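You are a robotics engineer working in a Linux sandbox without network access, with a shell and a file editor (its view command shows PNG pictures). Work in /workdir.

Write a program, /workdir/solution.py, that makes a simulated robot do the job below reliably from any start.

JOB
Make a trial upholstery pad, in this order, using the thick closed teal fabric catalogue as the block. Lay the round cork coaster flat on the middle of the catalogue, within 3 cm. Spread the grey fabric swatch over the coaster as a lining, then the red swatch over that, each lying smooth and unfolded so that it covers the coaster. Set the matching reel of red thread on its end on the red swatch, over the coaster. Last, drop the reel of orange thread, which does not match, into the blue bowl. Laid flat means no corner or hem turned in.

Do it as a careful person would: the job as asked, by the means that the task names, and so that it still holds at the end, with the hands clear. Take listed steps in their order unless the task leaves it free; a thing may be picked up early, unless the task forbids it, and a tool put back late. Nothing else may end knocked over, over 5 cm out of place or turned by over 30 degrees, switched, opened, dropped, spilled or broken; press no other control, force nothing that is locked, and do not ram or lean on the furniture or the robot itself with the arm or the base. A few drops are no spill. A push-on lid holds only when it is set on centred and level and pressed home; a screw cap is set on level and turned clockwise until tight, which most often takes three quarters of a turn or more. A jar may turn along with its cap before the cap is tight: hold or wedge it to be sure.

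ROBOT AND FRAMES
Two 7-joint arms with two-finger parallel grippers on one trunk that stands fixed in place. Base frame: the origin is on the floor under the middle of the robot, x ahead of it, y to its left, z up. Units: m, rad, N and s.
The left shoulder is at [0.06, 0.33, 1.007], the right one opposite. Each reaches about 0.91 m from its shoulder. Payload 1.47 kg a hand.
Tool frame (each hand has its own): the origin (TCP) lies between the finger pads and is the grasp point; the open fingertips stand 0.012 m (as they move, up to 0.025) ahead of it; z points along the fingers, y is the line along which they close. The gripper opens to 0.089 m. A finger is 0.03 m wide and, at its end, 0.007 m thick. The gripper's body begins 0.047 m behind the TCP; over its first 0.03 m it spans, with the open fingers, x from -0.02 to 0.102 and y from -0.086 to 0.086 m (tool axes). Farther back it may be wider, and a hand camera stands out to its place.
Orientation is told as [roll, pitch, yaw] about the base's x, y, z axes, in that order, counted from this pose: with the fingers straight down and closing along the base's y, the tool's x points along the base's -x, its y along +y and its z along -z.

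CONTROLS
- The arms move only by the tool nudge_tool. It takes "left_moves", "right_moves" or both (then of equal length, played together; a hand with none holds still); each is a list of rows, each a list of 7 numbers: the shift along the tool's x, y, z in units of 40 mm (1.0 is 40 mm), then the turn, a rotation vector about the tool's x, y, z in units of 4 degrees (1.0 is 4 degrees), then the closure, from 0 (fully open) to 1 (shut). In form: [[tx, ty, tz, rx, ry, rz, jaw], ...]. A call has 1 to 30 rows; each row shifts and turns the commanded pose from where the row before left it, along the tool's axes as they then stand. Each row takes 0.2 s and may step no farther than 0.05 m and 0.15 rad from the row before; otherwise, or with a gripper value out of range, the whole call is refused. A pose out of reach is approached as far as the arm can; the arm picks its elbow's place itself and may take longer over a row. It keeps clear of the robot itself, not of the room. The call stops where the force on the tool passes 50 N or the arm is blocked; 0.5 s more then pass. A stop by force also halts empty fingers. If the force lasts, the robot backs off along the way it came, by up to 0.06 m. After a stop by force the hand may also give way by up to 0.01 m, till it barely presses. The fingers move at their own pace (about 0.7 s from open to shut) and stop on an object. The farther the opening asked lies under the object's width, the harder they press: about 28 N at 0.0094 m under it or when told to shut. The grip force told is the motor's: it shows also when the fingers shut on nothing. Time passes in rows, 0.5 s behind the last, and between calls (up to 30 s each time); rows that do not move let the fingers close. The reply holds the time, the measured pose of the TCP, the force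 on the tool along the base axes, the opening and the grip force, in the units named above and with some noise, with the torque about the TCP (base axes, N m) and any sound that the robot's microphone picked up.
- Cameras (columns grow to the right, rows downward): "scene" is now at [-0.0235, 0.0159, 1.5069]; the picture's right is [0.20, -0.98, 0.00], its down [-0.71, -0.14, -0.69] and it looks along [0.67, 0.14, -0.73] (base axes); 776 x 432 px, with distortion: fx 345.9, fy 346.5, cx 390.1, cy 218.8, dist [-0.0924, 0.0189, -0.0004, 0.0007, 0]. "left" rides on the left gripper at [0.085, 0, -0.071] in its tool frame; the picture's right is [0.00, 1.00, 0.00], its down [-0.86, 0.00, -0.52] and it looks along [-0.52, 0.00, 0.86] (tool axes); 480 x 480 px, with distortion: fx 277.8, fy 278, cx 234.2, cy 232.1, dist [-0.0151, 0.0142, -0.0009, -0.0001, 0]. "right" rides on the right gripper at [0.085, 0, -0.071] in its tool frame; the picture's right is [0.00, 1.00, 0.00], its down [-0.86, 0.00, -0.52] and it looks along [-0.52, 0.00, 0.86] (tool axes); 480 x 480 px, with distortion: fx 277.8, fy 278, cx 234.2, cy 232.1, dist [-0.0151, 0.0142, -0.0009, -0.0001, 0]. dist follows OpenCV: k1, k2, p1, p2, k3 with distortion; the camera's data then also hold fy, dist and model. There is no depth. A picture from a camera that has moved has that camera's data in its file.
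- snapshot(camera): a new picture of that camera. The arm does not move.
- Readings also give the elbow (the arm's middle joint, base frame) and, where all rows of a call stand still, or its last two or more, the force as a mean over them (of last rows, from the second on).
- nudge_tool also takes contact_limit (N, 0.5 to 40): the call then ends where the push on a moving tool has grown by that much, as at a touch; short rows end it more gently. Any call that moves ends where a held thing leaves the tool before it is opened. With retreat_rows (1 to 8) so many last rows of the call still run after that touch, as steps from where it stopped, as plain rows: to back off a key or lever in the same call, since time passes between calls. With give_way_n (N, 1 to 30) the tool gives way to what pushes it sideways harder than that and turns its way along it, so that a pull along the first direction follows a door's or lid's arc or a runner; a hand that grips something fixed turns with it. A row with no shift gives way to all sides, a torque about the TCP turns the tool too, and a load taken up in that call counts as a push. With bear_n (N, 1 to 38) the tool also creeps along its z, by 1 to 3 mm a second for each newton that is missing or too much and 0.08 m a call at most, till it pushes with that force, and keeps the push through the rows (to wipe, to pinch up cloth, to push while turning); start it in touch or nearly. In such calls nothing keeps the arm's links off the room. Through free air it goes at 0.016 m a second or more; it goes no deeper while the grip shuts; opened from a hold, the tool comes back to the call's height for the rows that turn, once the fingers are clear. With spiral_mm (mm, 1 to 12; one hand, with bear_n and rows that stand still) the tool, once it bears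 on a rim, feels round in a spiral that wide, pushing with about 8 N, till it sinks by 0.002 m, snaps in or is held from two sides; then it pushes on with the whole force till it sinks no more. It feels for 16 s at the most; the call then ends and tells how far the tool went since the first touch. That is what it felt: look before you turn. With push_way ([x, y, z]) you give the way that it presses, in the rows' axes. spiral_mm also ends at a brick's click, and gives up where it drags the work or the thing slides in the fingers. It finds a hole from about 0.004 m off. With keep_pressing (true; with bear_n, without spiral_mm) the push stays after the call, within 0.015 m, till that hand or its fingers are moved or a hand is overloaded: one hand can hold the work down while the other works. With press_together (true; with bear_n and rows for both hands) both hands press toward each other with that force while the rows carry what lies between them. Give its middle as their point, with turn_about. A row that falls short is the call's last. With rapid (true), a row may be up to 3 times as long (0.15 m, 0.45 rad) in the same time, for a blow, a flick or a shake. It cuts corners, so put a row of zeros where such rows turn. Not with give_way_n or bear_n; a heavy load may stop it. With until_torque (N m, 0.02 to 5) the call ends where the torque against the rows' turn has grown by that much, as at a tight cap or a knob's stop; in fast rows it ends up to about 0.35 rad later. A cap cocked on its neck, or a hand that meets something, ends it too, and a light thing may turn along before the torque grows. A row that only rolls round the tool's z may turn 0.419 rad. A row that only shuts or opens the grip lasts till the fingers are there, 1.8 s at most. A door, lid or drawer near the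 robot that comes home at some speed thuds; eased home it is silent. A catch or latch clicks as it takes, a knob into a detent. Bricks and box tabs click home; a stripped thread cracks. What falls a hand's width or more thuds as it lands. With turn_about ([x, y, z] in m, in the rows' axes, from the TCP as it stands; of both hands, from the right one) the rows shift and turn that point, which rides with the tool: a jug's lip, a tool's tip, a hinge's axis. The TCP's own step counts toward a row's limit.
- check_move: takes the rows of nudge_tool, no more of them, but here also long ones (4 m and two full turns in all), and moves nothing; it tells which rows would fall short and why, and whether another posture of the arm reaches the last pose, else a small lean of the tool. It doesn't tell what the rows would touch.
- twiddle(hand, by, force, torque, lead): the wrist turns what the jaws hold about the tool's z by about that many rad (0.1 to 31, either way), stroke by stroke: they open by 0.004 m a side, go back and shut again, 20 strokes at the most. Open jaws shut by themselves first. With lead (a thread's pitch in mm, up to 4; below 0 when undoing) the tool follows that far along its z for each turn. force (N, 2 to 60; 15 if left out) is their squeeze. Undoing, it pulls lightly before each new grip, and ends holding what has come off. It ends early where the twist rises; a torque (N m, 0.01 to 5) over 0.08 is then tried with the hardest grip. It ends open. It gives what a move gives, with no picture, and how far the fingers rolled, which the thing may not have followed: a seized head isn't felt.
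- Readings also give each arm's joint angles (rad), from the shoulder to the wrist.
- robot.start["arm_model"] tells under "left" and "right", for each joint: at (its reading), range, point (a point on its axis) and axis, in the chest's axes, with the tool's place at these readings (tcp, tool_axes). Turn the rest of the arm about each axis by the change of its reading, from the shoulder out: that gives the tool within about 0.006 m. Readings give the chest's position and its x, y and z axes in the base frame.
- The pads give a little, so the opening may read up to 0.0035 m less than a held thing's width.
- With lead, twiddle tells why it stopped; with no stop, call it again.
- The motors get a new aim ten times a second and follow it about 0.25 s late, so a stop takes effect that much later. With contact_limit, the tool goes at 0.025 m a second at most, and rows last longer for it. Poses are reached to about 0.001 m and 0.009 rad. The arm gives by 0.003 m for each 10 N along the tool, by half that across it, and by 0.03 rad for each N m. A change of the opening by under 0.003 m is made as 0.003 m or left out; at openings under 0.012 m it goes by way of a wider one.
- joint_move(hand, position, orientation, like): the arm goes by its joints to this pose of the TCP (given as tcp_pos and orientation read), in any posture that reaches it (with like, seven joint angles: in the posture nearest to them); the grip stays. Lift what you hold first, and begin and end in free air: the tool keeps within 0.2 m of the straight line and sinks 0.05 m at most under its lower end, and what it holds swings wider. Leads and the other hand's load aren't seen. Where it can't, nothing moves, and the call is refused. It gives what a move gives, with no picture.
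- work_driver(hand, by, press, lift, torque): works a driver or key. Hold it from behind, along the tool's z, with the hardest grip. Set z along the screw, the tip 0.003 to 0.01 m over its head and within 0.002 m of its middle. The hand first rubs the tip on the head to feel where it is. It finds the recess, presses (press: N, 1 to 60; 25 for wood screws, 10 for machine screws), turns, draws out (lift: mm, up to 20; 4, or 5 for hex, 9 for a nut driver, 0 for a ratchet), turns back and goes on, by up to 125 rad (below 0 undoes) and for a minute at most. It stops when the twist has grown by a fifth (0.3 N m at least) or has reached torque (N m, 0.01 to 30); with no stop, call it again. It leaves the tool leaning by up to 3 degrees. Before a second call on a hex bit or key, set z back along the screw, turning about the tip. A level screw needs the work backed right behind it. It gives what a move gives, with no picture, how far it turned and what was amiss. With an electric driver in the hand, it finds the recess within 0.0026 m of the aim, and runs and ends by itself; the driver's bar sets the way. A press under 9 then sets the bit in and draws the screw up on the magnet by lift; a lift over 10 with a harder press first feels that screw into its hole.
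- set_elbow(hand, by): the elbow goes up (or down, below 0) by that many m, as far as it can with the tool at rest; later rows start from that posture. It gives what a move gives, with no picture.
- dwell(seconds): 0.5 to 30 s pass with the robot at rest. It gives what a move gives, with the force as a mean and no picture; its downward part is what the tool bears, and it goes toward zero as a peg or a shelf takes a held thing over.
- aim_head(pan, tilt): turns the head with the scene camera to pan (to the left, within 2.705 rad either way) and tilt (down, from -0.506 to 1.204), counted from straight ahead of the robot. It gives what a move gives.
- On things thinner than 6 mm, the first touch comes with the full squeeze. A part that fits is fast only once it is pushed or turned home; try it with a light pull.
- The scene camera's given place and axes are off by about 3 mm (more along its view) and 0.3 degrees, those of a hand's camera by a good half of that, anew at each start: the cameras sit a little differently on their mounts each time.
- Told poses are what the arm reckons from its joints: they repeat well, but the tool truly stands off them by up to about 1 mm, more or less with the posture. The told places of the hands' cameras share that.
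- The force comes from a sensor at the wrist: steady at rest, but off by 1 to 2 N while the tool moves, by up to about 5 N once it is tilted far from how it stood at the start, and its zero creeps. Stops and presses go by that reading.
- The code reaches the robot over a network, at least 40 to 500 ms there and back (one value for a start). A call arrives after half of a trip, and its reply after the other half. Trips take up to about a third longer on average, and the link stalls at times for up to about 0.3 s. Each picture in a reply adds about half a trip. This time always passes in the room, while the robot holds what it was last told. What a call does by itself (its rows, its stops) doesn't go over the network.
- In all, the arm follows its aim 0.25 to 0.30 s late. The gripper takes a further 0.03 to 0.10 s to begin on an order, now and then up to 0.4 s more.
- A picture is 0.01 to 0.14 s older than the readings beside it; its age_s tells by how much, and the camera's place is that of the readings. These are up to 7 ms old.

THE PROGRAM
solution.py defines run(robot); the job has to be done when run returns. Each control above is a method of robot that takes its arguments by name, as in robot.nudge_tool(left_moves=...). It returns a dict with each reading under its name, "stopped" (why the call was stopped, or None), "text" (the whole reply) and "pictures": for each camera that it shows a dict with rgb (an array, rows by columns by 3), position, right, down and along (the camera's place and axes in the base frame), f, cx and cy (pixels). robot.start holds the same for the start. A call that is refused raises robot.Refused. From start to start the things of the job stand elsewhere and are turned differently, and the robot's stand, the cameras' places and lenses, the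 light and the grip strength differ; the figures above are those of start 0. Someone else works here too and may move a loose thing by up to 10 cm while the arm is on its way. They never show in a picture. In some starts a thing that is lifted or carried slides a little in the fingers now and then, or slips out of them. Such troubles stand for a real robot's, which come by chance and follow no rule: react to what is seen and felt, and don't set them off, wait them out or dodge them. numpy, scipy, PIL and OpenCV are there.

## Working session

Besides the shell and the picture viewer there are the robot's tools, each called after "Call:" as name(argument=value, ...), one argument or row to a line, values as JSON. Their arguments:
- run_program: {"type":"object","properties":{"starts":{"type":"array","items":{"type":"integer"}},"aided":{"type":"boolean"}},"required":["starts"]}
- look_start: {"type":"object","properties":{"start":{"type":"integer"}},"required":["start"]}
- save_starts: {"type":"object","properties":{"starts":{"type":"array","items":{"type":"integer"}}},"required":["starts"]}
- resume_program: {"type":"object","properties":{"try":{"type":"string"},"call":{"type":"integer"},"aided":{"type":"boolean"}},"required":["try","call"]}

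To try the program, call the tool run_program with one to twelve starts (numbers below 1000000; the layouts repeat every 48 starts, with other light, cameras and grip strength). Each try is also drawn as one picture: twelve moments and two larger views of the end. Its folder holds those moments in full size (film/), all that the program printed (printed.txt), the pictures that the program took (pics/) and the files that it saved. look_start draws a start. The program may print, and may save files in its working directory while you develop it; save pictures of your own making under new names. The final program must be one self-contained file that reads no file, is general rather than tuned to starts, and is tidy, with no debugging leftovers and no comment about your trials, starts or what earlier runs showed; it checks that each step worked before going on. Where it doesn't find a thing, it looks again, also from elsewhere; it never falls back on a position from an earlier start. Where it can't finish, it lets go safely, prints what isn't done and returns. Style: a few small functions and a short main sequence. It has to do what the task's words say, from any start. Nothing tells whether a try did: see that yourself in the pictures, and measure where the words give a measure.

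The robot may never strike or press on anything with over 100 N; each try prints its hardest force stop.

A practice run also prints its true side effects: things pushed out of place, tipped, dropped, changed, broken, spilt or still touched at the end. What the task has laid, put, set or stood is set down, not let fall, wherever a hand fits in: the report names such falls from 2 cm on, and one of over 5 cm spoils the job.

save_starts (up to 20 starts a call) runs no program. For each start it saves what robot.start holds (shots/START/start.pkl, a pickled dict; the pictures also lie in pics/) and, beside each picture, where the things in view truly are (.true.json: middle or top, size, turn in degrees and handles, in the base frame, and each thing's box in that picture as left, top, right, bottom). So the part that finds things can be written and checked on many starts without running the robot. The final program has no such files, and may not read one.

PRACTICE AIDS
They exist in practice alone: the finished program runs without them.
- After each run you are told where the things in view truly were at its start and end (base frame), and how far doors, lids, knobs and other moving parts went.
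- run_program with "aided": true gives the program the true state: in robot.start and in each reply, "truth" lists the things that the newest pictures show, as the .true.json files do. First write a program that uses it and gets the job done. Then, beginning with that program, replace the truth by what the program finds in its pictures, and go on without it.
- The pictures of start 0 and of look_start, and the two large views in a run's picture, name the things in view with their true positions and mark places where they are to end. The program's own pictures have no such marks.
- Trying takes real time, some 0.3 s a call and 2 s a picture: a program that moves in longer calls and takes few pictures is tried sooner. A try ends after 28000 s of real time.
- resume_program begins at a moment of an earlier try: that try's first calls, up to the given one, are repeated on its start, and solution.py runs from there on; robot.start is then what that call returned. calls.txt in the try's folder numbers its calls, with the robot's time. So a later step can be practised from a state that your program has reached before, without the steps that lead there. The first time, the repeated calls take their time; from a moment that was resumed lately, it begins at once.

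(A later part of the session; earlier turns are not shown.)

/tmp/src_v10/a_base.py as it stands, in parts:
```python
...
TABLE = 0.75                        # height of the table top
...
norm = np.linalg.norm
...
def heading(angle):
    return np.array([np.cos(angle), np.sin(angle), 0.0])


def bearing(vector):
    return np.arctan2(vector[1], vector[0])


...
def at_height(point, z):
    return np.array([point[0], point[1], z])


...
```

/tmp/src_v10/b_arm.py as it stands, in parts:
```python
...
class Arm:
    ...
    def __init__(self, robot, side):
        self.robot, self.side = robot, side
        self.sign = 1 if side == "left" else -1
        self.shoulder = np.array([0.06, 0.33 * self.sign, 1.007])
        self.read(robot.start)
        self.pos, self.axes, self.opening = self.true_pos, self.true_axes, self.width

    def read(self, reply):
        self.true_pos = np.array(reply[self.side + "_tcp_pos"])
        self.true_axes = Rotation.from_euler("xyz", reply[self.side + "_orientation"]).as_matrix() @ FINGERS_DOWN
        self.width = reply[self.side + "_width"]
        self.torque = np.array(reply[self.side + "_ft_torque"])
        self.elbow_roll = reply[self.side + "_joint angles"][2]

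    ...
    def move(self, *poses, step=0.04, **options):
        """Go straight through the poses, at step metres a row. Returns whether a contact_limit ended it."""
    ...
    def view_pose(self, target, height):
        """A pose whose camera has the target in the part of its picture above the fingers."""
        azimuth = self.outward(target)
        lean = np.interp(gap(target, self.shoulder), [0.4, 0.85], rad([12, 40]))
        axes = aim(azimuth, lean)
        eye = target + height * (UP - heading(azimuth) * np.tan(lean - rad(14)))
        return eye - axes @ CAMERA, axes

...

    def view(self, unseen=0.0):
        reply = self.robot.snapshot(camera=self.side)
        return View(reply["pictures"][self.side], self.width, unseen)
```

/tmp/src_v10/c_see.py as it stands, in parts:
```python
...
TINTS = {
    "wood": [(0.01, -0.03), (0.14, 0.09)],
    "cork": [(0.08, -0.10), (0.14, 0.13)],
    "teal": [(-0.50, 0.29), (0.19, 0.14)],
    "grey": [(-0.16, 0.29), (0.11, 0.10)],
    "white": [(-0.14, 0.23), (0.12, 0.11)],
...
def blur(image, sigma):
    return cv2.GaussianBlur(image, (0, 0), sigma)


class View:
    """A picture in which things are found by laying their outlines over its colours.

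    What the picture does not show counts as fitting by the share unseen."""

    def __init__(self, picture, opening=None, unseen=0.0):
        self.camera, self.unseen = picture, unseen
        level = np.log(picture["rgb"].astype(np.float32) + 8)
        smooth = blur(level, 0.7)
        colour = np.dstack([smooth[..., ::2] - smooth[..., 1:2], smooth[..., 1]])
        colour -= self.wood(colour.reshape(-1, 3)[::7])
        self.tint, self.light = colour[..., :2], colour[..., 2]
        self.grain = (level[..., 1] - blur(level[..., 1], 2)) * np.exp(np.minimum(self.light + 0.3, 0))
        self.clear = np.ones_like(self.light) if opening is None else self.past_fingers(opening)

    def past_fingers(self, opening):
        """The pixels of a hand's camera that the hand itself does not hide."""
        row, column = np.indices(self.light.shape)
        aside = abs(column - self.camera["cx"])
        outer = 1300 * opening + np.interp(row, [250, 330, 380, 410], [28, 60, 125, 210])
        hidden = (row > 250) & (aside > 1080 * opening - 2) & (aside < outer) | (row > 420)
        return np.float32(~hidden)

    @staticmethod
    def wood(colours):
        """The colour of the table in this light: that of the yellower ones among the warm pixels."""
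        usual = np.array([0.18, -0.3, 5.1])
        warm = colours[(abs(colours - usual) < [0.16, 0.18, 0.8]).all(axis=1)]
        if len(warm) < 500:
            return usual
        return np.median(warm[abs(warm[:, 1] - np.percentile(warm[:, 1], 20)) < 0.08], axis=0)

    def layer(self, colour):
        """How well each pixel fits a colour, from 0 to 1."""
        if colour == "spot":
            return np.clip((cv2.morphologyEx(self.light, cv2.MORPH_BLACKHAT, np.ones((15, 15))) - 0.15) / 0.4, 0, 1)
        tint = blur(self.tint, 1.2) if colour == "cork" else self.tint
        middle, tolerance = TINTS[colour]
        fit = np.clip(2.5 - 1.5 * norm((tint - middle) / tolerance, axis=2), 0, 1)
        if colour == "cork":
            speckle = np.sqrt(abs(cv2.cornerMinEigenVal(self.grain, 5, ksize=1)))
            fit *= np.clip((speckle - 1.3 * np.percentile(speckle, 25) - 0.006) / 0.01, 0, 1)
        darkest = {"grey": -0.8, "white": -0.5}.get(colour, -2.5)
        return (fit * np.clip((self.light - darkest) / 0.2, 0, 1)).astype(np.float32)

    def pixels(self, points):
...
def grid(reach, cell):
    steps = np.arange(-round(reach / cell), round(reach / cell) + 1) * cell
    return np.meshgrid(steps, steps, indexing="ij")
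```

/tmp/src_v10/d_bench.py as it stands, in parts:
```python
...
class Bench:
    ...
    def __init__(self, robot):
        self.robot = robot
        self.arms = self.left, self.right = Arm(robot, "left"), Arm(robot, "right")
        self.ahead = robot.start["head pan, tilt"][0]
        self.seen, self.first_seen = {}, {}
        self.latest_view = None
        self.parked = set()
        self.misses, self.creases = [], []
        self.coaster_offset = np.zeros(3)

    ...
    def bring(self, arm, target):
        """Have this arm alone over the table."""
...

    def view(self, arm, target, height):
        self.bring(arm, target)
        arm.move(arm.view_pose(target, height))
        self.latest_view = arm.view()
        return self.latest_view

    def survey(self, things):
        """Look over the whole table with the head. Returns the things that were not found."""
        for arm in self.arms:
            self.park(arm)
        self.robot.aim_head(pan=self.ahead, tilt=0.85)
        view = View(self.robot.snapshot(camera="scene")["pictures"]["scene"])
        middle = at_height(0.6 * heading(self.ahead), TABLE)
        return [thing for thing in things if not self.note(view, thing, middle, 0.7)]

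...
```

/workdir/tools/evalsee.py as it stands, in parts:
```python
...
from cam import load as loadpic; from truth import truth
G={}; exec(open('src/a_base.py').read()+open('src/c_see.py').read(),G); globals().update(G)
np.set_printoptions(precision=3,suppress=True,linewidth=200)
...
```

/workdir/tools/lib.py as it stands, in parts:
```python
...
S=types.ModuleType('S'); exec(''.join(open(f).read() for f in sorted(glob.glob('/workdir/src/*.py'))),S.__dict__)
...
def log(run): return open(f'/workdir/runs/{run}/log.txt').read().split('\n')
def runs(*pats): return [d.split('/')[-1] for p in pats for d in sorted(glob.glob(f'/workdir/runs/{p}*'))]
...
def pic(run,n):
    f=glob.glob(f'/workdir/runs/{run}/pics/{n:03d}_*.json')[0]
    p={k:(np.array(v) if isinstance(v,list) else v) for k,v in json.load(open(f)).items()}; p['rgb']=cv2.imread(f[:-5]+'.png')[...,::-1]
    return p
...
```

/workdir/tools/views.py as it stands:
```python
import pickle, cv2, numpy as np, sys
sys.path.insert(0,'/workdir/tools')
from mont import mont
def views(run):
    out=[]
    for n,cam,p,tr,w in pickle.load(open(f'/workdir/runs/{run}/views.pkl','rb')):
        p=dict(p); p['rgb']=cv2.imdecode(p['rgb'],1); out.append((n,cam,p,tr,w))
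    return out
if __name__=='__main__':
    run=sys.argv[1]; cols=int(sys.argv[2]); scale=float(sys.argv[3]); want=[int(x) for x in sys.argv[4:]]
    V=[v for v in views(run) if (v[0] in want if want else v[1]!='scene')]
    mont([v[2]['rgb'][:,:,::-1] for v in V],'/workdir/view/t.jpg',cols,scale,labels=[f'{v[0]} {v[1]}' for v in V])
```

View /workdir/view/u273b.jpg

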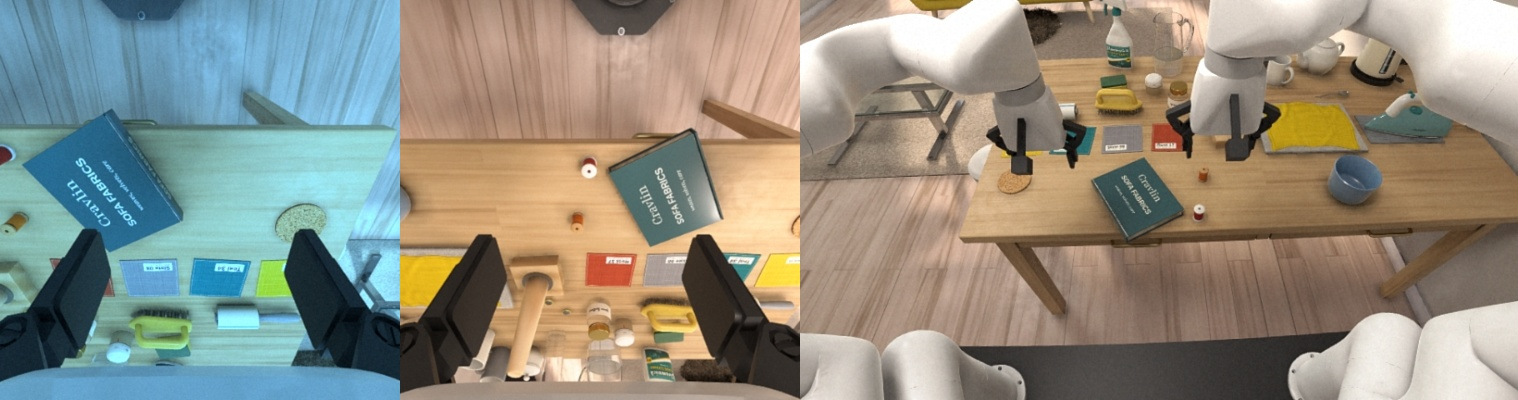

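View /workdir/view/u269.jpg

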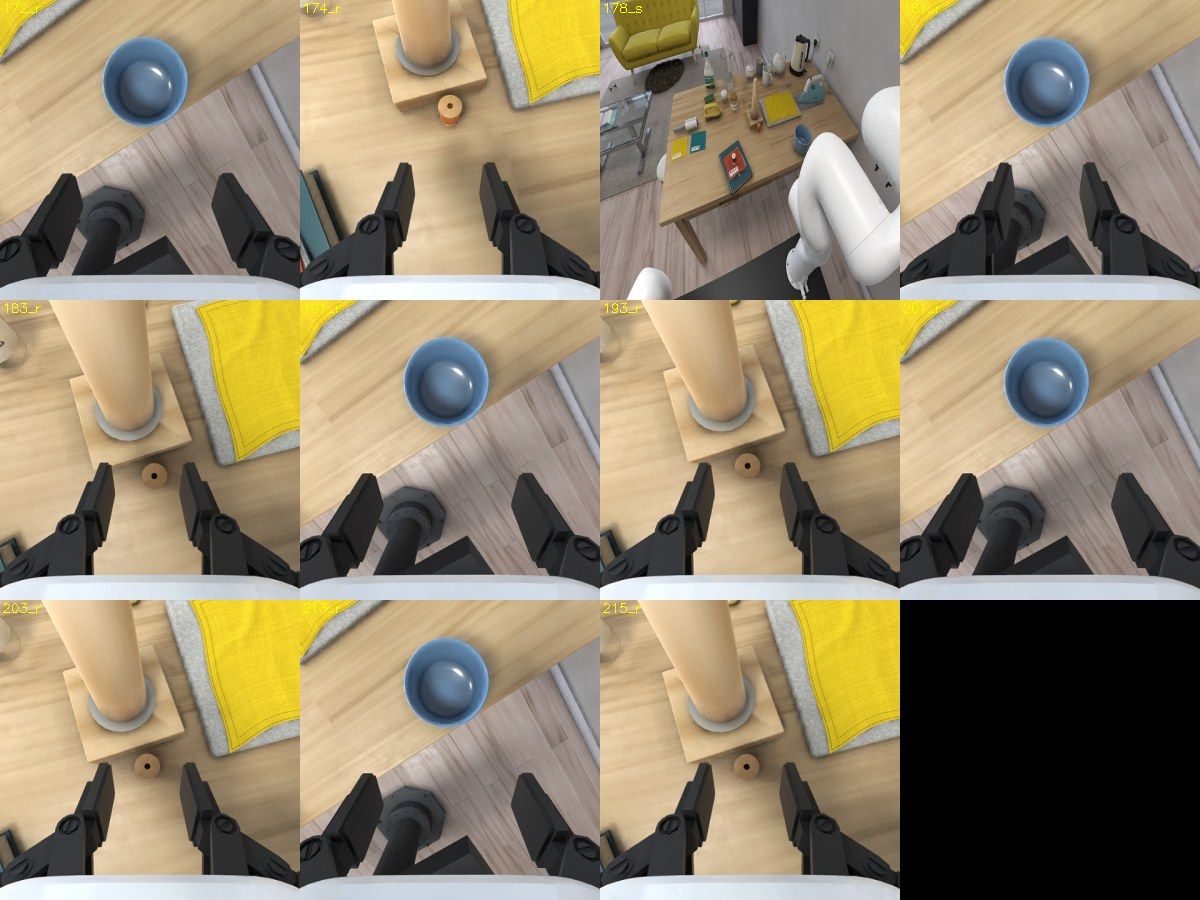

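```bash
cd /workdir; cat > /tmp/cast.py <<'E'
import sys; sys.path.insert(0,'/workdir/tools')
from lib import *
import pickle
def load(f):
    p={k:(np.array(v) if isinstance(v,list) else v) for k,v in json.load(open(f)).items()}; p['rgb']=cv2.imread(f[:-5]+'.png')[...,::-1]; return p
def colours(p):
    smooth=S.blur(np.log(p['rgb'].astype(np.float32)+8),0.7); return np.dstack([smooth[...,::2]-smooth[...,1:2],smooth[...,1]])
def table_colour(p,ahead,opening):
    v=S.View(p,opening)
    along,across=np.meshgrid(np.linspace(0.52,0.72,30),np.linspace(-0.5,0.4,120))
    pts=S.TABLE*S.UP+along[...,None]*S.heading(ahead)+across[...,None]*S.heading(ahead+np.pi/2)
    px=v.pixels(pts)
    c=cv2.remap(colours(p),px,None,cv2.INTER_NEAREST)[cv2.remap(v.clear,px,None,cv2.INTER_NEAREST)>0]
    if len(c)<20: return np.full(3,np.nan),len(c),0
    s=c[::max(1,len(c)//600)]
    near=(np.linalg.norm(s[:,None,:2]-s[None,:,:2],axis=2)<0.06)
    k=near.sum(1).argmax()
    return np.median(s[near[k]],axis=0),len(c),near[k].mean()
if __name__=='__main__':
    out=[]
    for d in sorted(glob.glob('/workdir/shots/*')):
        st=pickle.load(open(d+'/start.pkl','rb')); ahead=st['head pan, tilt'][0]
        for cam,p in st['pictures'].items():
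            t,n,fr=table_colour(p,ahead,None if cam=='scene' else 0.0888)
            w=S.View.wood(colours(p).reshape(-1,3)[::7])
            out.append((d.split('/')[-1],cam,ahead,t,n,fr,w))
    for cam in 'scene','left','right':
        o=[x for x in out if x[1]==cam]; T=np.array([x[3] for x in o]); W=np.array([x[6] for x in o])
        print(cam,len(o),'mode',np.nanmin(T,0),np.nanmax(T,0),'diff',np.nanmin(T-W,0),np.nanmax(T-W,0),'n min',min(x[4] for x in o),'frac min',min(x[5] for x in o))
        for x in o:
            if not (abs(x[3]-x[6])[:2].max()<0.05 and x[5]>0.35): print('  ',x)
E
python3 /tmp/cast.py
```

```text
scene 148 mode [ 0.093 -0.365  4.848] [ 0.268 -0.189  5.404] diff [-0.056 -0.194  0.015] [0.038 0.044 0.329] n min 3600 frac min 0.3933333333333333
   ('2060', 'scene', 0.061, array([ 0.158, -0.303,  5.404], dtype=float32), 3600, np.float64(0.3933333333333333), array([ 0.214, -0.305,  5.239], dtype=float32))
   ('2079', 'scene', 0.565, array([ 0.268, -0.365,  4.951], dtype=float32), 3600, np.float64(0.4866666666666667), array([ 0.23 , -0.17 ,  4.848], dtype=float32))
left 148 mode [-0.44  -0.361  4.747] [0.324 0.092 5.43 ] diff [-0.582 -0.166 -0.502] [0.055 0.323 0.138] n min 0 frac min 0
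   ('0', 'left', 0.201, array([ 0.171, -0.259,  5.394], dtype=float32), 2727, np.float64(0.2903225806451613), array([ 0.175, -0.262,  5.39 ], dtype=float32))
   ('1018', 'left', -0.248, array([nan, nan, nan]), 0, 0, array([ 0.171, -0.257,  5.094], dtype=float32))
   ('2024', 'left', 0.161, array([ 0.184, -0.308,  5.094], dtype=float32), 1031, np.float64(0.6149369544131911), array([ 0.173, -0.142,  5.026], dtype=float32))
   ('2062', 'left', -0.291, array([nan, nan, nan]), 0, 0, array([ 0.184, -0.294,  5.193], dtype=float32))
   ('2070', 'left', 0.049, array([-0.401,  0.059,  4.747], dtype=float32), 551, np.float64(0.52994555353902), array([ 0.181, -0.261,  5.249], dtype=float32))
   ('2073', 'left', 0.147, array([ 0.147, -0.253,  5.417], dtype=float32), 2911, np.float64(0.28708791208791207), array([ 0.151, -0.25 ,  5.409], dtype=float32))
   ('42', 'left', -0.262, array([ 0.247, -0.34 ,  5.233], dtype=float32), 1979, np.float64(0.45454545454545453), array([ 0.192, -0.323,  5.366], dtype=float32))
   ('6', 'left', -0.119, array([-0.44 ,  0.092,  4.81 ], dtype=float32), 601, np.float64(0.4209650582362729), array([ 0.141, -0.231,  5.3  ], dtype=float32))
right 148 mode [ 0.044 -0.409  4.977] [ 0.287 -0.169  5.403] diff [-0.1   -0.011 -0.049] [0.004 0.109 0.321] n min 1993 frac min 0.2442953020134228
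   ('2051', 'right', 0.056, array([ 0.247, -0.313,  5.074], dtype=float32), 2435, np.float64(0.34318555008210183), array([ 0.253, -0.31 ,  5.055], dtype=float32))
   ('35', 'right', 0.105, array([ 0.088, -0.237,  5.403], dtype=float32), 2511, np.float64(0.2929936305732484), array([ 0.188, -0.346,  5.082], dtype=float32))
   ('45', 'right', -0.101, array([ 0.16 , -0.273,  5.394], dtype=float32), 2980, np.float64(0.2442953020134228), array([ 0.162, -0.271,  5.376], dtype=float32))
```

```bash
cd /workdir; cat > /tmp/cast2.py <<'E'
import sys; sys.path.insert(0,'/tmp')
from cast import *
from multiprocessing import Pool
def one(r):
    out=[]
    for f in sorted(glob.glob(f'/workdir/runs/{r}/pics/*.json')):
        if 'scene' in f or not os.path.exists(f[:-5]+'.png'): continue
        c=colours(load(f)); w=S.View.wood(c.reshape(-1,3)[::7]); h=np.median(c[455:478,150:320].reshape(-1,3),axis=0)
        out.append((r,os.path.basename(f)[:-5],w,h))
    return out
R=runs('074','075','076','077')
with Pool(6) as P: O=sum(P.map(one,R),[])
pickle.dump(O,open('/tmp/cast2.pkl','wb'))
ok=[o for o in O if not (o[0].endswith('273') and 'left' in o[1])]
D=np.array([o[2]-o[3] for o in ok]); W=np.array([o[2] for o in ok]); H=np.array([o[3] for o in ok])
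for n,A in ('wood-housing',D),('wood',W),('housing',H):
    print(n,len(A)); print(np.percentile(A,[0,1,10,50,90,99,100],axis=0).T)
for o in O:
    if o[0].endswith('273') and 'left' in o[1]: print(o)
E
python3 /tmp/cast2.py
```

```text
wood-housing 1817
[[-0.039  0.052  0.102  0.146  0.187  0.24   0.271]
 [-0.358 -0.335 -0.287 -0.241 -0.184 -0.113 -0.016]
 [-0.739 -0.647 -0.467 -0.227  0.083  0.286  1.08 ]]
wood 1817
[[ 0.053  0.099  0.129  0.165  0.22   0.272  0.306]
 [-0.423 -0.36  -0.317 -0.267 -0.223 -0.193 -0.169]
 [ 4.705  4.824  4.968  5.156  5.3    5.411  5.517]]
housing 1817
[[-0.063 -0.046 -0.016  0.017  0.075  0.137  0.19 ]
 [-0.232 -0.143 -0.085 -0.027  0.014  0.053  0.062]
 [ 4.122  4.835  5.072  5.39   5.569  5.571  5.572]]
('077_start273', '000_left', array([ 0.18, -0.3 ,  5.1 ]), array([-0.467,  0.216,  5.138], dtype=float32))
('077_start273', '012_left', array([ 0.18, -0.3 ,  5.1 ]), array([-0.466,  0.   ,  5.569], dtype=float32))
('077_start273', '021_left', array([ 0.18, -0.3 ,  5.1 ]), array([-0.484,  0.074,  5.496], dtype=float32))
('077_start273', '023_left', array([ 0.18, -0.3 ,  5.1 ]), array([-0.419, -0.   ,  5.57 ], dtype=float32))
('077_start273', '026_left', array([ 0.18, -0.3 ,  5.1 ]), array([-0.438, -0.   ,  5.57 ], dtype=float32))
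('077_start273', '039_left', array([ 0.18, -0.3 ,  5.1 ]), array([-0.484,  0.02 ,  5.549], dtype=float32))
('077_start273', '048_left', array([ 0.18, -0.3 ,  5.1 ]), array([-0.477,  0.001,  5.568], dtype=float32))
('077_start273', '050_left', array([ 0.18, -0.3 ,  5.1 ]), array([-0.454,  0.   ,  5.57 ], dtype=float32))
('077_start273', '053_left', array([ 0.18, -0.3 ,  5.1 ]), array([-0.414, -0.   ,  5.57 ], dtype=float32))
('077_start273', '066_left', array([ 0.18, -0.3 ,  5.1 ]), array([-0.457,  0.   ,  5.569], dtype=float32))
('077_start273', '075_left', array([ 0.18, -0.3 ,  5.1 ]), array([-0.45 ,  0.   ,  5.569], dtype=float32))
('077_start273', '077_left', array([ 0.18, -0.3 ,  5.1 ]), array([-0.408,  0.   ,  5.57 ], dtype=float32))
('077_start273', '080_left', array([ 0.18, -0.3 ,  5.1 ]), array([-0.465,  0.   ,  5.57 ], dtype=float32))
```

```bash
cd /workdir; grep -n "View(\|\.view(" src/*.py | cut -c1-150; python3 - <<'E'
p='src/c_see.py'
s=open(p).read()
old=s[s.index('class View:'):s.index('    def past_fingers')]
new='''class View:
    """A picture in which things are found by laying their outlines over its colours.

    usual_wood is the table's colour as this camera renders it. What the picture does not show counts
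    as fitting by the share unseen."""

    def __init__(self, picture, usual_wood, opening=None, unseen=0.0):
        self.camera, self.unseen = picture, unseen
        level = np.log(picture["rgb"].astype(np.float32) + 8)
        smooth = blur(level, 0.7)
        self.colour = np.dstack([smooth[..., ::2] - smooth[..., 1:2], smooth[..., 1]])
        relative = self.colour - self.wood_here(usual_wood)
        self.tint, self.light = relative[..., :2], relative[..., 2]
        self.tint[(np.sort(picture["rgb"])[..., :2] > (110, 248)).all(axis=2)] = TINTS["white"][0]
        self.grain = (level[..., 1] - blur(level[..., 1], 2)) * np.exp(np.minimum(self.light + 0.3, 0))
        self.clear = np.ones_like(self.light) if opening is None else self.past_fingers(opening)

'''
s=s.replace(old,new)
old=s[s.index('    @staticmethod\n    def wood'):s.index('    def layer')]
new='''    def commonest_colour(self, middle):
        """The colour that most of the table shows around a place, whatever the camera's cast."""
        x, y = grid(0.25, 0.015)
        pixels = self.pixels(middle + np.dstack([x, y, 0 * x]))
        colour, clear = [cv2.remap(image, pixels, None, cv2.INTER_NEAREST) for image in (self.colour, self.clear)]
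        samples = colour[clear > 0]
        alike = norm(samples[:, None, :2] - samples[:, :2], axis=2) < 0.06
        return np.median(samples[alike[alike.sum(axis=1).argmax()]], axis=0)

    def wood_here(self, usual):
        """The colour of the table in this light: that of the yellower pixels among those that are like it."""
        samples = self.colour.reshape(-1, 3)[::7]
        warm = samples[(abs(samples - usual) < [0.16, 0.18, 0.8]).all(axis=1)]
        if len(warm) < 500:
            return usual
        return np.median(warm[abs(warm[:, 1] - np.percentile(warm[:, 1], 20)) < 0.08], axis=0)

'''
s=s.replace(old,new)
open(p,'w').write(s)

p='src/b_arm.py'
s=open(p).read()
s=s.replace('''        self.read(robot.start)
''','''        self.wood = None
        self.read(robot.start)
''')
s=s.replace('''    def view(self, unseen=0.0):
        reply = self.robot.snapshot(camera=self.side)
        return View(reply["pictures"][self.side], self.width, unseen)
''','''    def picture(self):
        return self.robot.snapshot(camera=self.side)["pictures"][self.side]

    def view(self, unseen=0.0):
        return View(self.picture(), self.wood, self.width, unseen)
''')
open(p,'w').write(s)

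p='src/d_bench.py'
s=open(p).read()
s=s.replace('''        self.seen, self.first_seen = {}, {}
''','''        self.seen, self.first_seen = {}, {}
''')
s=s.replace('''    def view(self, arm, target, height):
        self.bring(arm, target)
''','''    def wood(self, picture, opening=None):
        """The table's colour in a wide picture of it."""
        return View(picture, np.zeros(3), opening).commonest_colour(at_height(0.7 * heading(self.ahead), TABLE))

    def view(self, arm, target, height):
        self.bring(arm, target)
        if arm.wood is None:
            arm.move(arm.view_pose(at_height(0.7 * heading(self.ahead), TABLE), 0.42))
            arm.wood = self.wood(arm.picture(), arm.width)
''')
s=s.replace('''        view = View(self.robot.snapshot(camera="scene")["pictures"]["scene"])
''','''        picture = self.robot.snapshot(camera="scene")["pictures"]["scene"]
        view = View(picture, self.wood(picture))
''')
open(p,'w').write(s)
E
cat > /tmp/cast3.py <<'E'
import sys; sys.path.insert(0,'/workdir/tools')
from lib import *
import pickle, types
from multiprocessing import Pool
O=types.ModuleType('O'); exec(''.join(open(f).read() for f in sorted(glob.glob('/tmp/src_v10/*.py'))),O.__dict__)
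def load(f):
    p={k:(np.array(v) if isinstance(v,list) else v) for k,v in json.load(open(f)).items()}; p['rgb']=np.ascontiguousarray(cv2.imread(f[:-5]+'.png')[...,::-1]); return p
def one(r):
    fs=[f for f in sorted(glob.glob(f'/workdir/runs/{r}/pics/*.json')) if not os.path.basename(f).startswith('000')]
    sc=load([f for f in fs if 'scene' in f][0]); ahead=S.bearing(sc['along']); mid=S.at_height(0.7*S.heading(ahead),0.75)
    out=[]
    for cam in 'scene','left','right':
        c=[f for f in fs if cam in f]
        if not c: continue
        p=load(c[0]); v=S.View(p,np.zeros(3),None if cam=='scene' else 0.0888)
        try: w=v.commonest_colour(mid)
        except Exception as e: w=np.full(3,np.nan)
        out.append((r,cam,w,O.View.wood(v.colour.reshape(-1,3)[::7]),v.wood_here(w)))
    return out
with Pool(6) as P: R=sum(P.map(one,runs('074','075','076','077')),[])
for cam in 'scene','left','right':
    D=np.array([x[2]-x[3] for x in R if x[1]==cam]); E=np.array([x[4]-x[3] for x in R if x[1]==cam])
    print(cam,np.nanpercentile(D,[0,5,50,95,100],axis=0).T.round(2).tolist(), np.nanpercentile(E,[0,5,50,95,100],axis=0).T.round(2).tolist())
for x in R:
    if not abs(x[2]-x[3])[:2].max()<0.06: print(x)
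E
python3 /tmp/cast3.py
```

```text
src/b_arm.py:154:        return View(reply["pictures"][self.side], self.width, unseen)
src/d_bench.py:95:        self.latest_view = arm.view()
src/d_bench.py:103:        view = View(self.robot.snapshot(camera="scene")["pictures"]["scene"])
src/d_bench.py:112:                view = self.view(self.nearest_arm(spot), spot, 0.42)
src/d_bench.py:129:            found = self.note(self.view(arm, last, 0.21 + thing.height + thing.size / 2), thing, last, 0.2)
src/d_bench.py:143:        found = arm.view(unseen=0.5).find(half_hidden, last.at, 0.13, last.turn)
src/e_coaster.py:15:        wide = bench.view(arm, spot, 0.42).find(TABLE_CORNER, spot, 0.3, bench.ahead)
src/e_coaster.py:18:            close = bench.view(arm, inside, 0.3).find(TABLE_CORNER, wide.at, 0.1, bench.ahead)
src/e_coaster.py:42:    view = arm.view()
src/f_cloth.py:100:        lying = find_hem(arm.view(unseen=0.5), thing._replace(turns=30), goal, pinch.way + np.pi)
src/g_reels.py:59:    view = arm.view()
src/g_reels.py:118:    view = arm.view()
scene [[-0.16, -0.03, -0.01, 0.0, 0.01], [-0.02, -0.01, -0.0, 0.02, 0.27], [-0.01, 0.04, 0.12, 0.2, 0.23]] [[-0.11, -0.0, 0.0, 0.0, 0.0], [-0.0, -0.0, 0.0, 0.0, 0.23], [-0.03, -0.01, -0.0, 0.01, 0.19]]
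left [[-0.51, -0.01, 0.0, 0.01, 0.02], [-0.03, -0.02, -0.0, 0.01, 0.28], [-0.09, -0.05, -0.01, 0.05, 0.26]] [[-0.52, -0.0, -0.0, 0.0, 0.0], [-0.0, -0.0, 0.0, 0.0, 0.3], [-0.0, -0.0, 0.0, 0.01, 0.35]]
right [[-0.04, -0.02, 0.0, 0.0, 0.02], [-0.01, -0.01, -0.0, 0.03, 0.04], [-0.06, -0.03, -0.01, 0.11, 0.15]] [[-0.01, -0.0, -0.0, 0.0, 0.02], [-0.01, -0.0, 0.0, 0.0, 0.01], [-0.03, -0.0, 0.0, 0.01, 0.04]]
('076_start255', 'scene', array([ 0.059, -0.052,  5.182], dtype=float32), array([ 0.217, -0.323,  4.953], dtype=float32), array([ 0.11 , -0.09 ,  5.147], dtype=float32))
('077_start273', 'left', array([-0.328, -0.019,  5.36 ], dtype=float32), array([ 0.18, -0.3 ,  5.1 ]), array([-0.341, -0.002,  5.448], dtype=float32))
```

```bash
cd /workdir; cat > /tmp/c4.py <<'E'
import sys; sys.path.insert(0,'/workdir/tools')
from lib import *
ims=[]
for r in '076_start255','077_start273':
    n=[int(os.path.basename(f)[:3]) for f in sorted(glob.glob(f'/workdir/runs/{r}/pics/*scene.json'))][1]
    p=pic(r,n); ahead=S.bearing(p['along']); print(np.degrees(ahead))
    v=S.View(p,np.zeros(3)); x,y=S.grid(0.25,0.05); px=v.pixels(S.at_height(0.7*S.heading(ahead),.75)+np.dstack([x,y,0*x]))
    im=np.ascontiguousarray(p['rgb'][...,::-1])
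    for u,w in px.reshape(-1,2): cv2.circle(im,(int(u),int(w)),1,(255,0,255),-1)
    ims.append(im)
cv2.imwrite('/workdir/view/u4.jpg',np.hstack(ims))
E
python3 /tmp/c4.py
```

```text
45.52191689580077
-2.5073209301728108
```

View /workdir/view/u4.jpg

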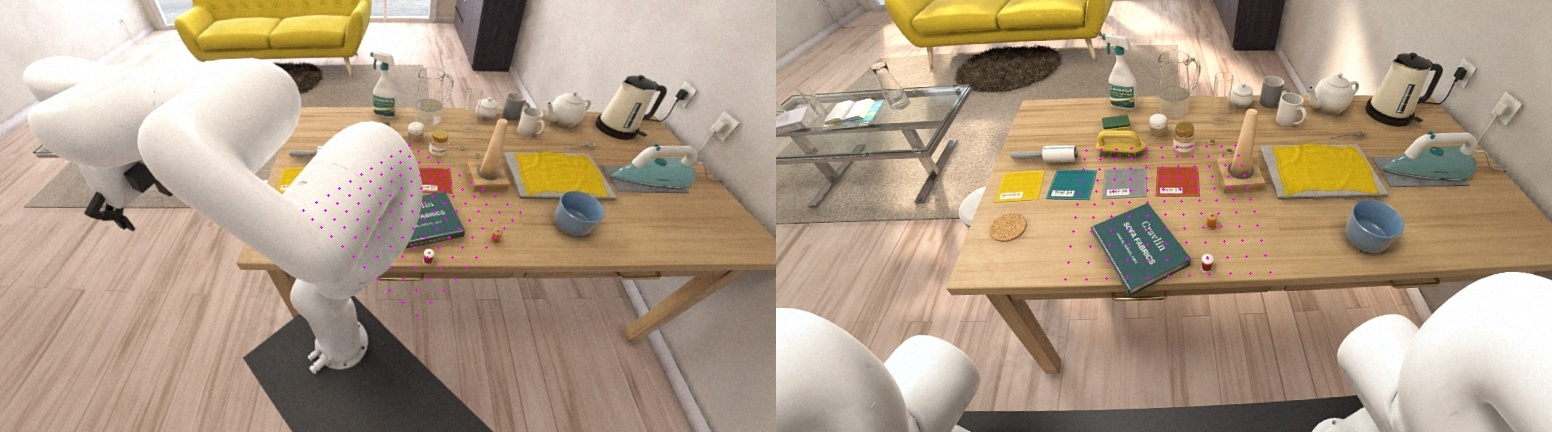

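```bash
cd /workdir && wc -l src/*.py && cat src/a_base.py src/b_arm.py
```

```text
   79 src/a_base.py
  158 src/b_arm.py
  167 src/c_see.py
  170 src/d_bench.py
  144 src/e_coaster.py
  195 src/f_cloth.py
  187 src/g_reels.py
   34 src/h_main.py
 1134 total
"""Make a trial upholstery pad: coaster, grey swatch, red swatch and red reel on the
catalogue, then the orange reel into the bowl."""
from collections import namedtuple
from contextlib import suppress
from itertools import product

import cv2
import numpy as np
from scipy.spatial.transform import Rotation

TABLE = 0.75                        # height of the table top
BOOK_H = 0.028
BOOK = (0.22, 0.173)
COASTER_R, COASTER_H = 0.05, 0.006
SWATCH = 0.13
REEL_R, REEL_H = 0.014, 0.043
BOWL_R, BOWL_H = 0.065, 0.085

OPEN = 0.0888                       # widest opening of the jaws
CAMERA = np.array([0.085, 0.0, -0.071])
UP = np.array([0.0, 0.0, 1.0])
FINGERS_DOWN = np.diag([-1.0, 1.0, -1.0])
rad = np.radians
norm = np.linalg.norm
AZIMUTHS = rad(np.arange(-180, 180, 15))
QUARTERS = rad([0, 90, 180, 270])


class Setback(Exception):
    """A move went wrong; the step can be taken up again."""


class Trouble(Exception):
    """A step cannot be finished."""


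# ---------------------------------------------------------------- geometry

def heading(angle):
    return np.array([np.cos(angle), np.sin(angle), 0.0])


def bearing(vector):
    return np.arctan2(vector[1], vector[0])


def wrap(angle, period=2 * np.pi):
    return (angle + period / 2) % period - period / 2


def at_height(point, z):
    return np.array([point[0], point[1], z])


def gap(a, b):
    """Horizontal distance."""
    return norm(np.subtract(a, b)[..., :2], axis=-1)


def aim(azimuth, lean=0.0, spin=0.0):
    """Tool axes with the fingers leaning towards azimuth; without spin the camera is on that side."""
    return Rotation.from_euler("ZYZ", [azimuth, -lean, np.pi + spin]).as_matrix() @ FINGERS_DOWN


def attitude(axes):
    """The azimuth and the lean of tool axes without spin."""
    return bearing(axes[:, 1]) + np.pi / 2, np.arctan2(axes[2, 0], -axes[2, 2])


def tip_ahead(width):
    """How far the fingertips stand ahead of the TCP at this opening."""
    return np.interp(width, [0, 0.02, 0.04, 0.06, 0.08, OPEN], [0.0244, 0.0254, 0.0243, 0.0214, 0.0158, 0.0124])


def tips_at(point, axes, width):
    """The pose that puts the lowest edge of the fingertips at point."""
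    low_side = -0.015 if axes[2, 0] > 0.02 else 0.0
    return point - axes @ [low_side, 0, tip_ahead(width)], axes


# ---------------------------------------------------------------- the arms

class Arm:
    """One arm, moved by poses (position, axes[, opening]) in the base frame."""

    def __init__(self, robot, side):
        self.robot, self.side = robot, side
        self.sign = 1 if side == "left" else -1
        self.shoulder = np.array([0.06, 0.33 * self.sign, 1.007])
        self.wood = None
        self.read(robot.start)
        self.pos, self.axes, self.opening = self.true_pos, self.true_axes, self.width

    def read(self, reply):
        self.true_pos = np.array(reply[self.side + "_tcp_pos"])
        self.true_axes = Rotation.from_euler("xyz", reply[self.side + "_orientation"]).as_matrix() @ FINGERS_DOWN
        self.width = reply[self.side + "_width"]
        self.torque = np.array(reply[self.side + "_ft_torque"])
        self.elbow_roll = reply[self.side + "_joint angles"][2]

    def outward(self, point):
        return bearing(point - self.shoulder)

    def twist(self, pos, axes):
        """How far the hand is turned away from pointing outward."""
        return wrap(attitude(axes)[0] - self.outward(pos))

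    def sweep(self, start, end):
        """Poses from start to end that keep the jaws level and never turn the hand towards the shoulder."""
        first, last = [[*pos, self.twist(pos, axes), attitude(axes)[1]] for pos, axes in (start, end)]
        return [(row[:3], aim(self.outward(row[:3]) + row[3], row[4])) for row in np.linspace(first, last, 5)]

    def wrist(self, pos, axes):
        """Where the wrist is from the shoulder, and how much farther the arm could stretch."""
        wrist = pos - 0.247 * axes[:, 2] - self.shoulder
        along = wrist @ axes[:, 2]
        return wrist, 0.64 - np.hypot(along, norm(wrist - along * axes[:, 2]) - 0.076)

    def slack(self, pos, axes, *_):
        """How far (m) a pose lies inside the arm's comfortable range."""
        wrist, spare = self.wrist(pos, axes)
        return min(spare, norm(wrist[:2]) - 0.22)

    def within_reach(self, pos, axes):
        """The position, drawn in towards the shoulder if the arm is too short for it."""
        wrist, spare = self.wrist(pos, axes)
        return pos + min(spare + 0.002, 0) * heading(bearing(wrist))

    def rows(self, poses, step):
        """The nudge rows that lead through the poses, each with the pose at its end."""
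        pos, axes, opening = self.pos, self.axes, self.opening
        for goal, goal_axes, *rest in poses:
            goal = self.within_reach(goal, goal_axes)
            turn = Rotation.from_matrix(axes.T @ goal_axes).as_rotvec()
            count = int(max(norm(goal - pos) / step, norm(turn) / min(0.13, 5 * step))) + 1
            shift, widen = (goal - pos) / count, ((rest[0] if rest else opening) - opening) / count
            for _ in range(count):
                opening += widen
                row = [*(axes.T @ shift / 0.04), *np.degrees(turn / count / 4), np.clip(1 - opening / OPEN, 0, 1)]
                pos, axes = pos + shift, axes @ Rotation.from_rotvec(turn / count).as_matrix()
                yield [float(x) for x in row], (pos, axes, opening)

    def move(self, *poses, step=0.04, **options):
        """Go straight through the poses, at step metres a row. Returns whether a contact_limit ended it."""
        plan = list(self.rows(poses, step))
        for first in range(0, len(plan), 30):
            rows, ends = zip(*plan[first:first + 30])
            reply = self.robot.nudge_tool(**{self.side + "_moves": list(rows)}, **options)
            self.read(reply)
            self.pos, self.axes, self.opening = ends[-1]
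            if reply["stopped"] or norm(self.pos - self.true_pos) > 0.003:
                self.pos = self.true_pos
            if Rotation.from_matrix(self.axes.T @ self.true_axes).magnitude() > 0.02:
                self.axes = self.true_axes
            if reply["stopped"] and "contact_limit" in options and "left the tool" not in reply["text"]:
                return True
            if reply["stopped"]:
                raise Setback(reply["stopped"])
        return False

    def shift(self, vector, **options):
        return self.move((self.pos + vector, self.axes), **options)

    def grip(self, opening):
        return self.move((self.pos, self.axes, opening))

    def bear_down(self, force, *poses):
        """Build up a downward push, then keep it while going through the poses."""
        self.move(*[(self.pos, self.axes)] * 6, *poses, step=0.008, bear_n=force, push_way=(-self.axes[2]).tolist())
        self.pos = self.true_pos

    def holds(self, thickness):
        """Whether the shut fingers have something of about this thickness between them."""
        return self.opening < thickness and 0.4 * thickness < self.width < 1.3 * thickness + 0.006

    def touch_down(self, depth, force=2.0):
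        """Sink gently by depth at most. Returns whether something was touched."""
        return self.shift(-depth * UP, step=0.003, contact_limit=force)

    def press_evenly(self, depth, force):
        """Touch down and push, rolling the hand until both fingertips bear alike."""
        idle, way = self.torque, heading(attitude(self.axes)[0])
        if not self.touch_down(depth):
            raise Setback("the fingers found nothing to press on")
        for _ in range(5):
            self.bear_down(force)
            tipping = (self.torque - idle) @ way
            if abs(tipping) < 0.006 * force:
                break
            self.move((self.pos, Rotation.from_rotvec(0.1 * tipping * way).as_matrix() @ self.axes))

    def let_go(self):
        """Open a little, rise clear and open wide."""
        self.move((self.pos, self.axes, self.width + 0.009), (self.pos, self.axes, self.width + 0.023))
        self.move((self.pos + 0.05 * UP, self.axes), (self.pos + 0.12 * UP, self.axes, OPEN), step=0.02)

    def swing(self, pos, axes):
        """Go by the joints, through free air, into the natural posture for a pose."""
        camera_side = wrap(bearing(axes[:, 0]) - self.outward(pos))
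        like = [-self.sign * self.outward(pos), 0.2, 0.0, 2.0, 0.0, 1.0, self.sign * camera_side]
        angles = Rotation.from_matrix(axes @ FINGERS_DOWN).as_euler("xyz")
        self.read(self.robot.joint_move(hand=self.side, position=pos.tolist(), orientation=angles.tolist(),
                                        like=[float(x) for x in like]))
        arrived = norm(pos - self.true_pos) < 0.005
        self.pos, self.axes = (pos, axes) if arrived else (self.true_pos, self.true_axes)

    def view_pose(self, target, height):
        """A pose whose camera has the target in the part of its picture above the fingers."""
        azimuth = self.outward(target)
        lean = np.interp(gap(target, self.shoulder), [0.4, 0.85], rad([12, 40]))
        axes = aim(azimuth, lean)
        eye = target + height * (UP - heading(azimuth) * np.tan(lean - rad(14)))
        return eye - axes @ CAMERA, axes

    def raised(self, azimuth):
        """A pose high above the table and near the shoulder."""
        return at_height(self.shoulder + 0.38 * heading(azimuth), 1.08), aim(azimuth, rad(10))

    def swing_round(self, azimuth):
        """Go to a raised pose, in arcs that are short enough for the joints to find a way."""
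        start = self.outward(self.pos)
        for way in np.linspace(start, azimuth, int(abs(azimuth - start) / rad(100)) + 2)[1:]:
            self.swing(*self.raised(way))

    def rise(self):
        """Get up into free air, from where the arm can be swung."""
        if abs(self.axes[2, 1]) > 0.5:
            self.move((at_height(self.pos, max(self.pos[2], 0.98)), self.axes))
        elif self.pos[2] < 1.05 or gap(self.pos, self.shoulder) > 0.55:
            self.move(self.raised(self.outward(self.pos)))

    def picture(self):
        return self.robot.snapshot(camera=self.side)["pictures"][self.side]

    def view(self, unseen=0.0):
        return View(self.picture(), self.wood, self.width, unseen)
```

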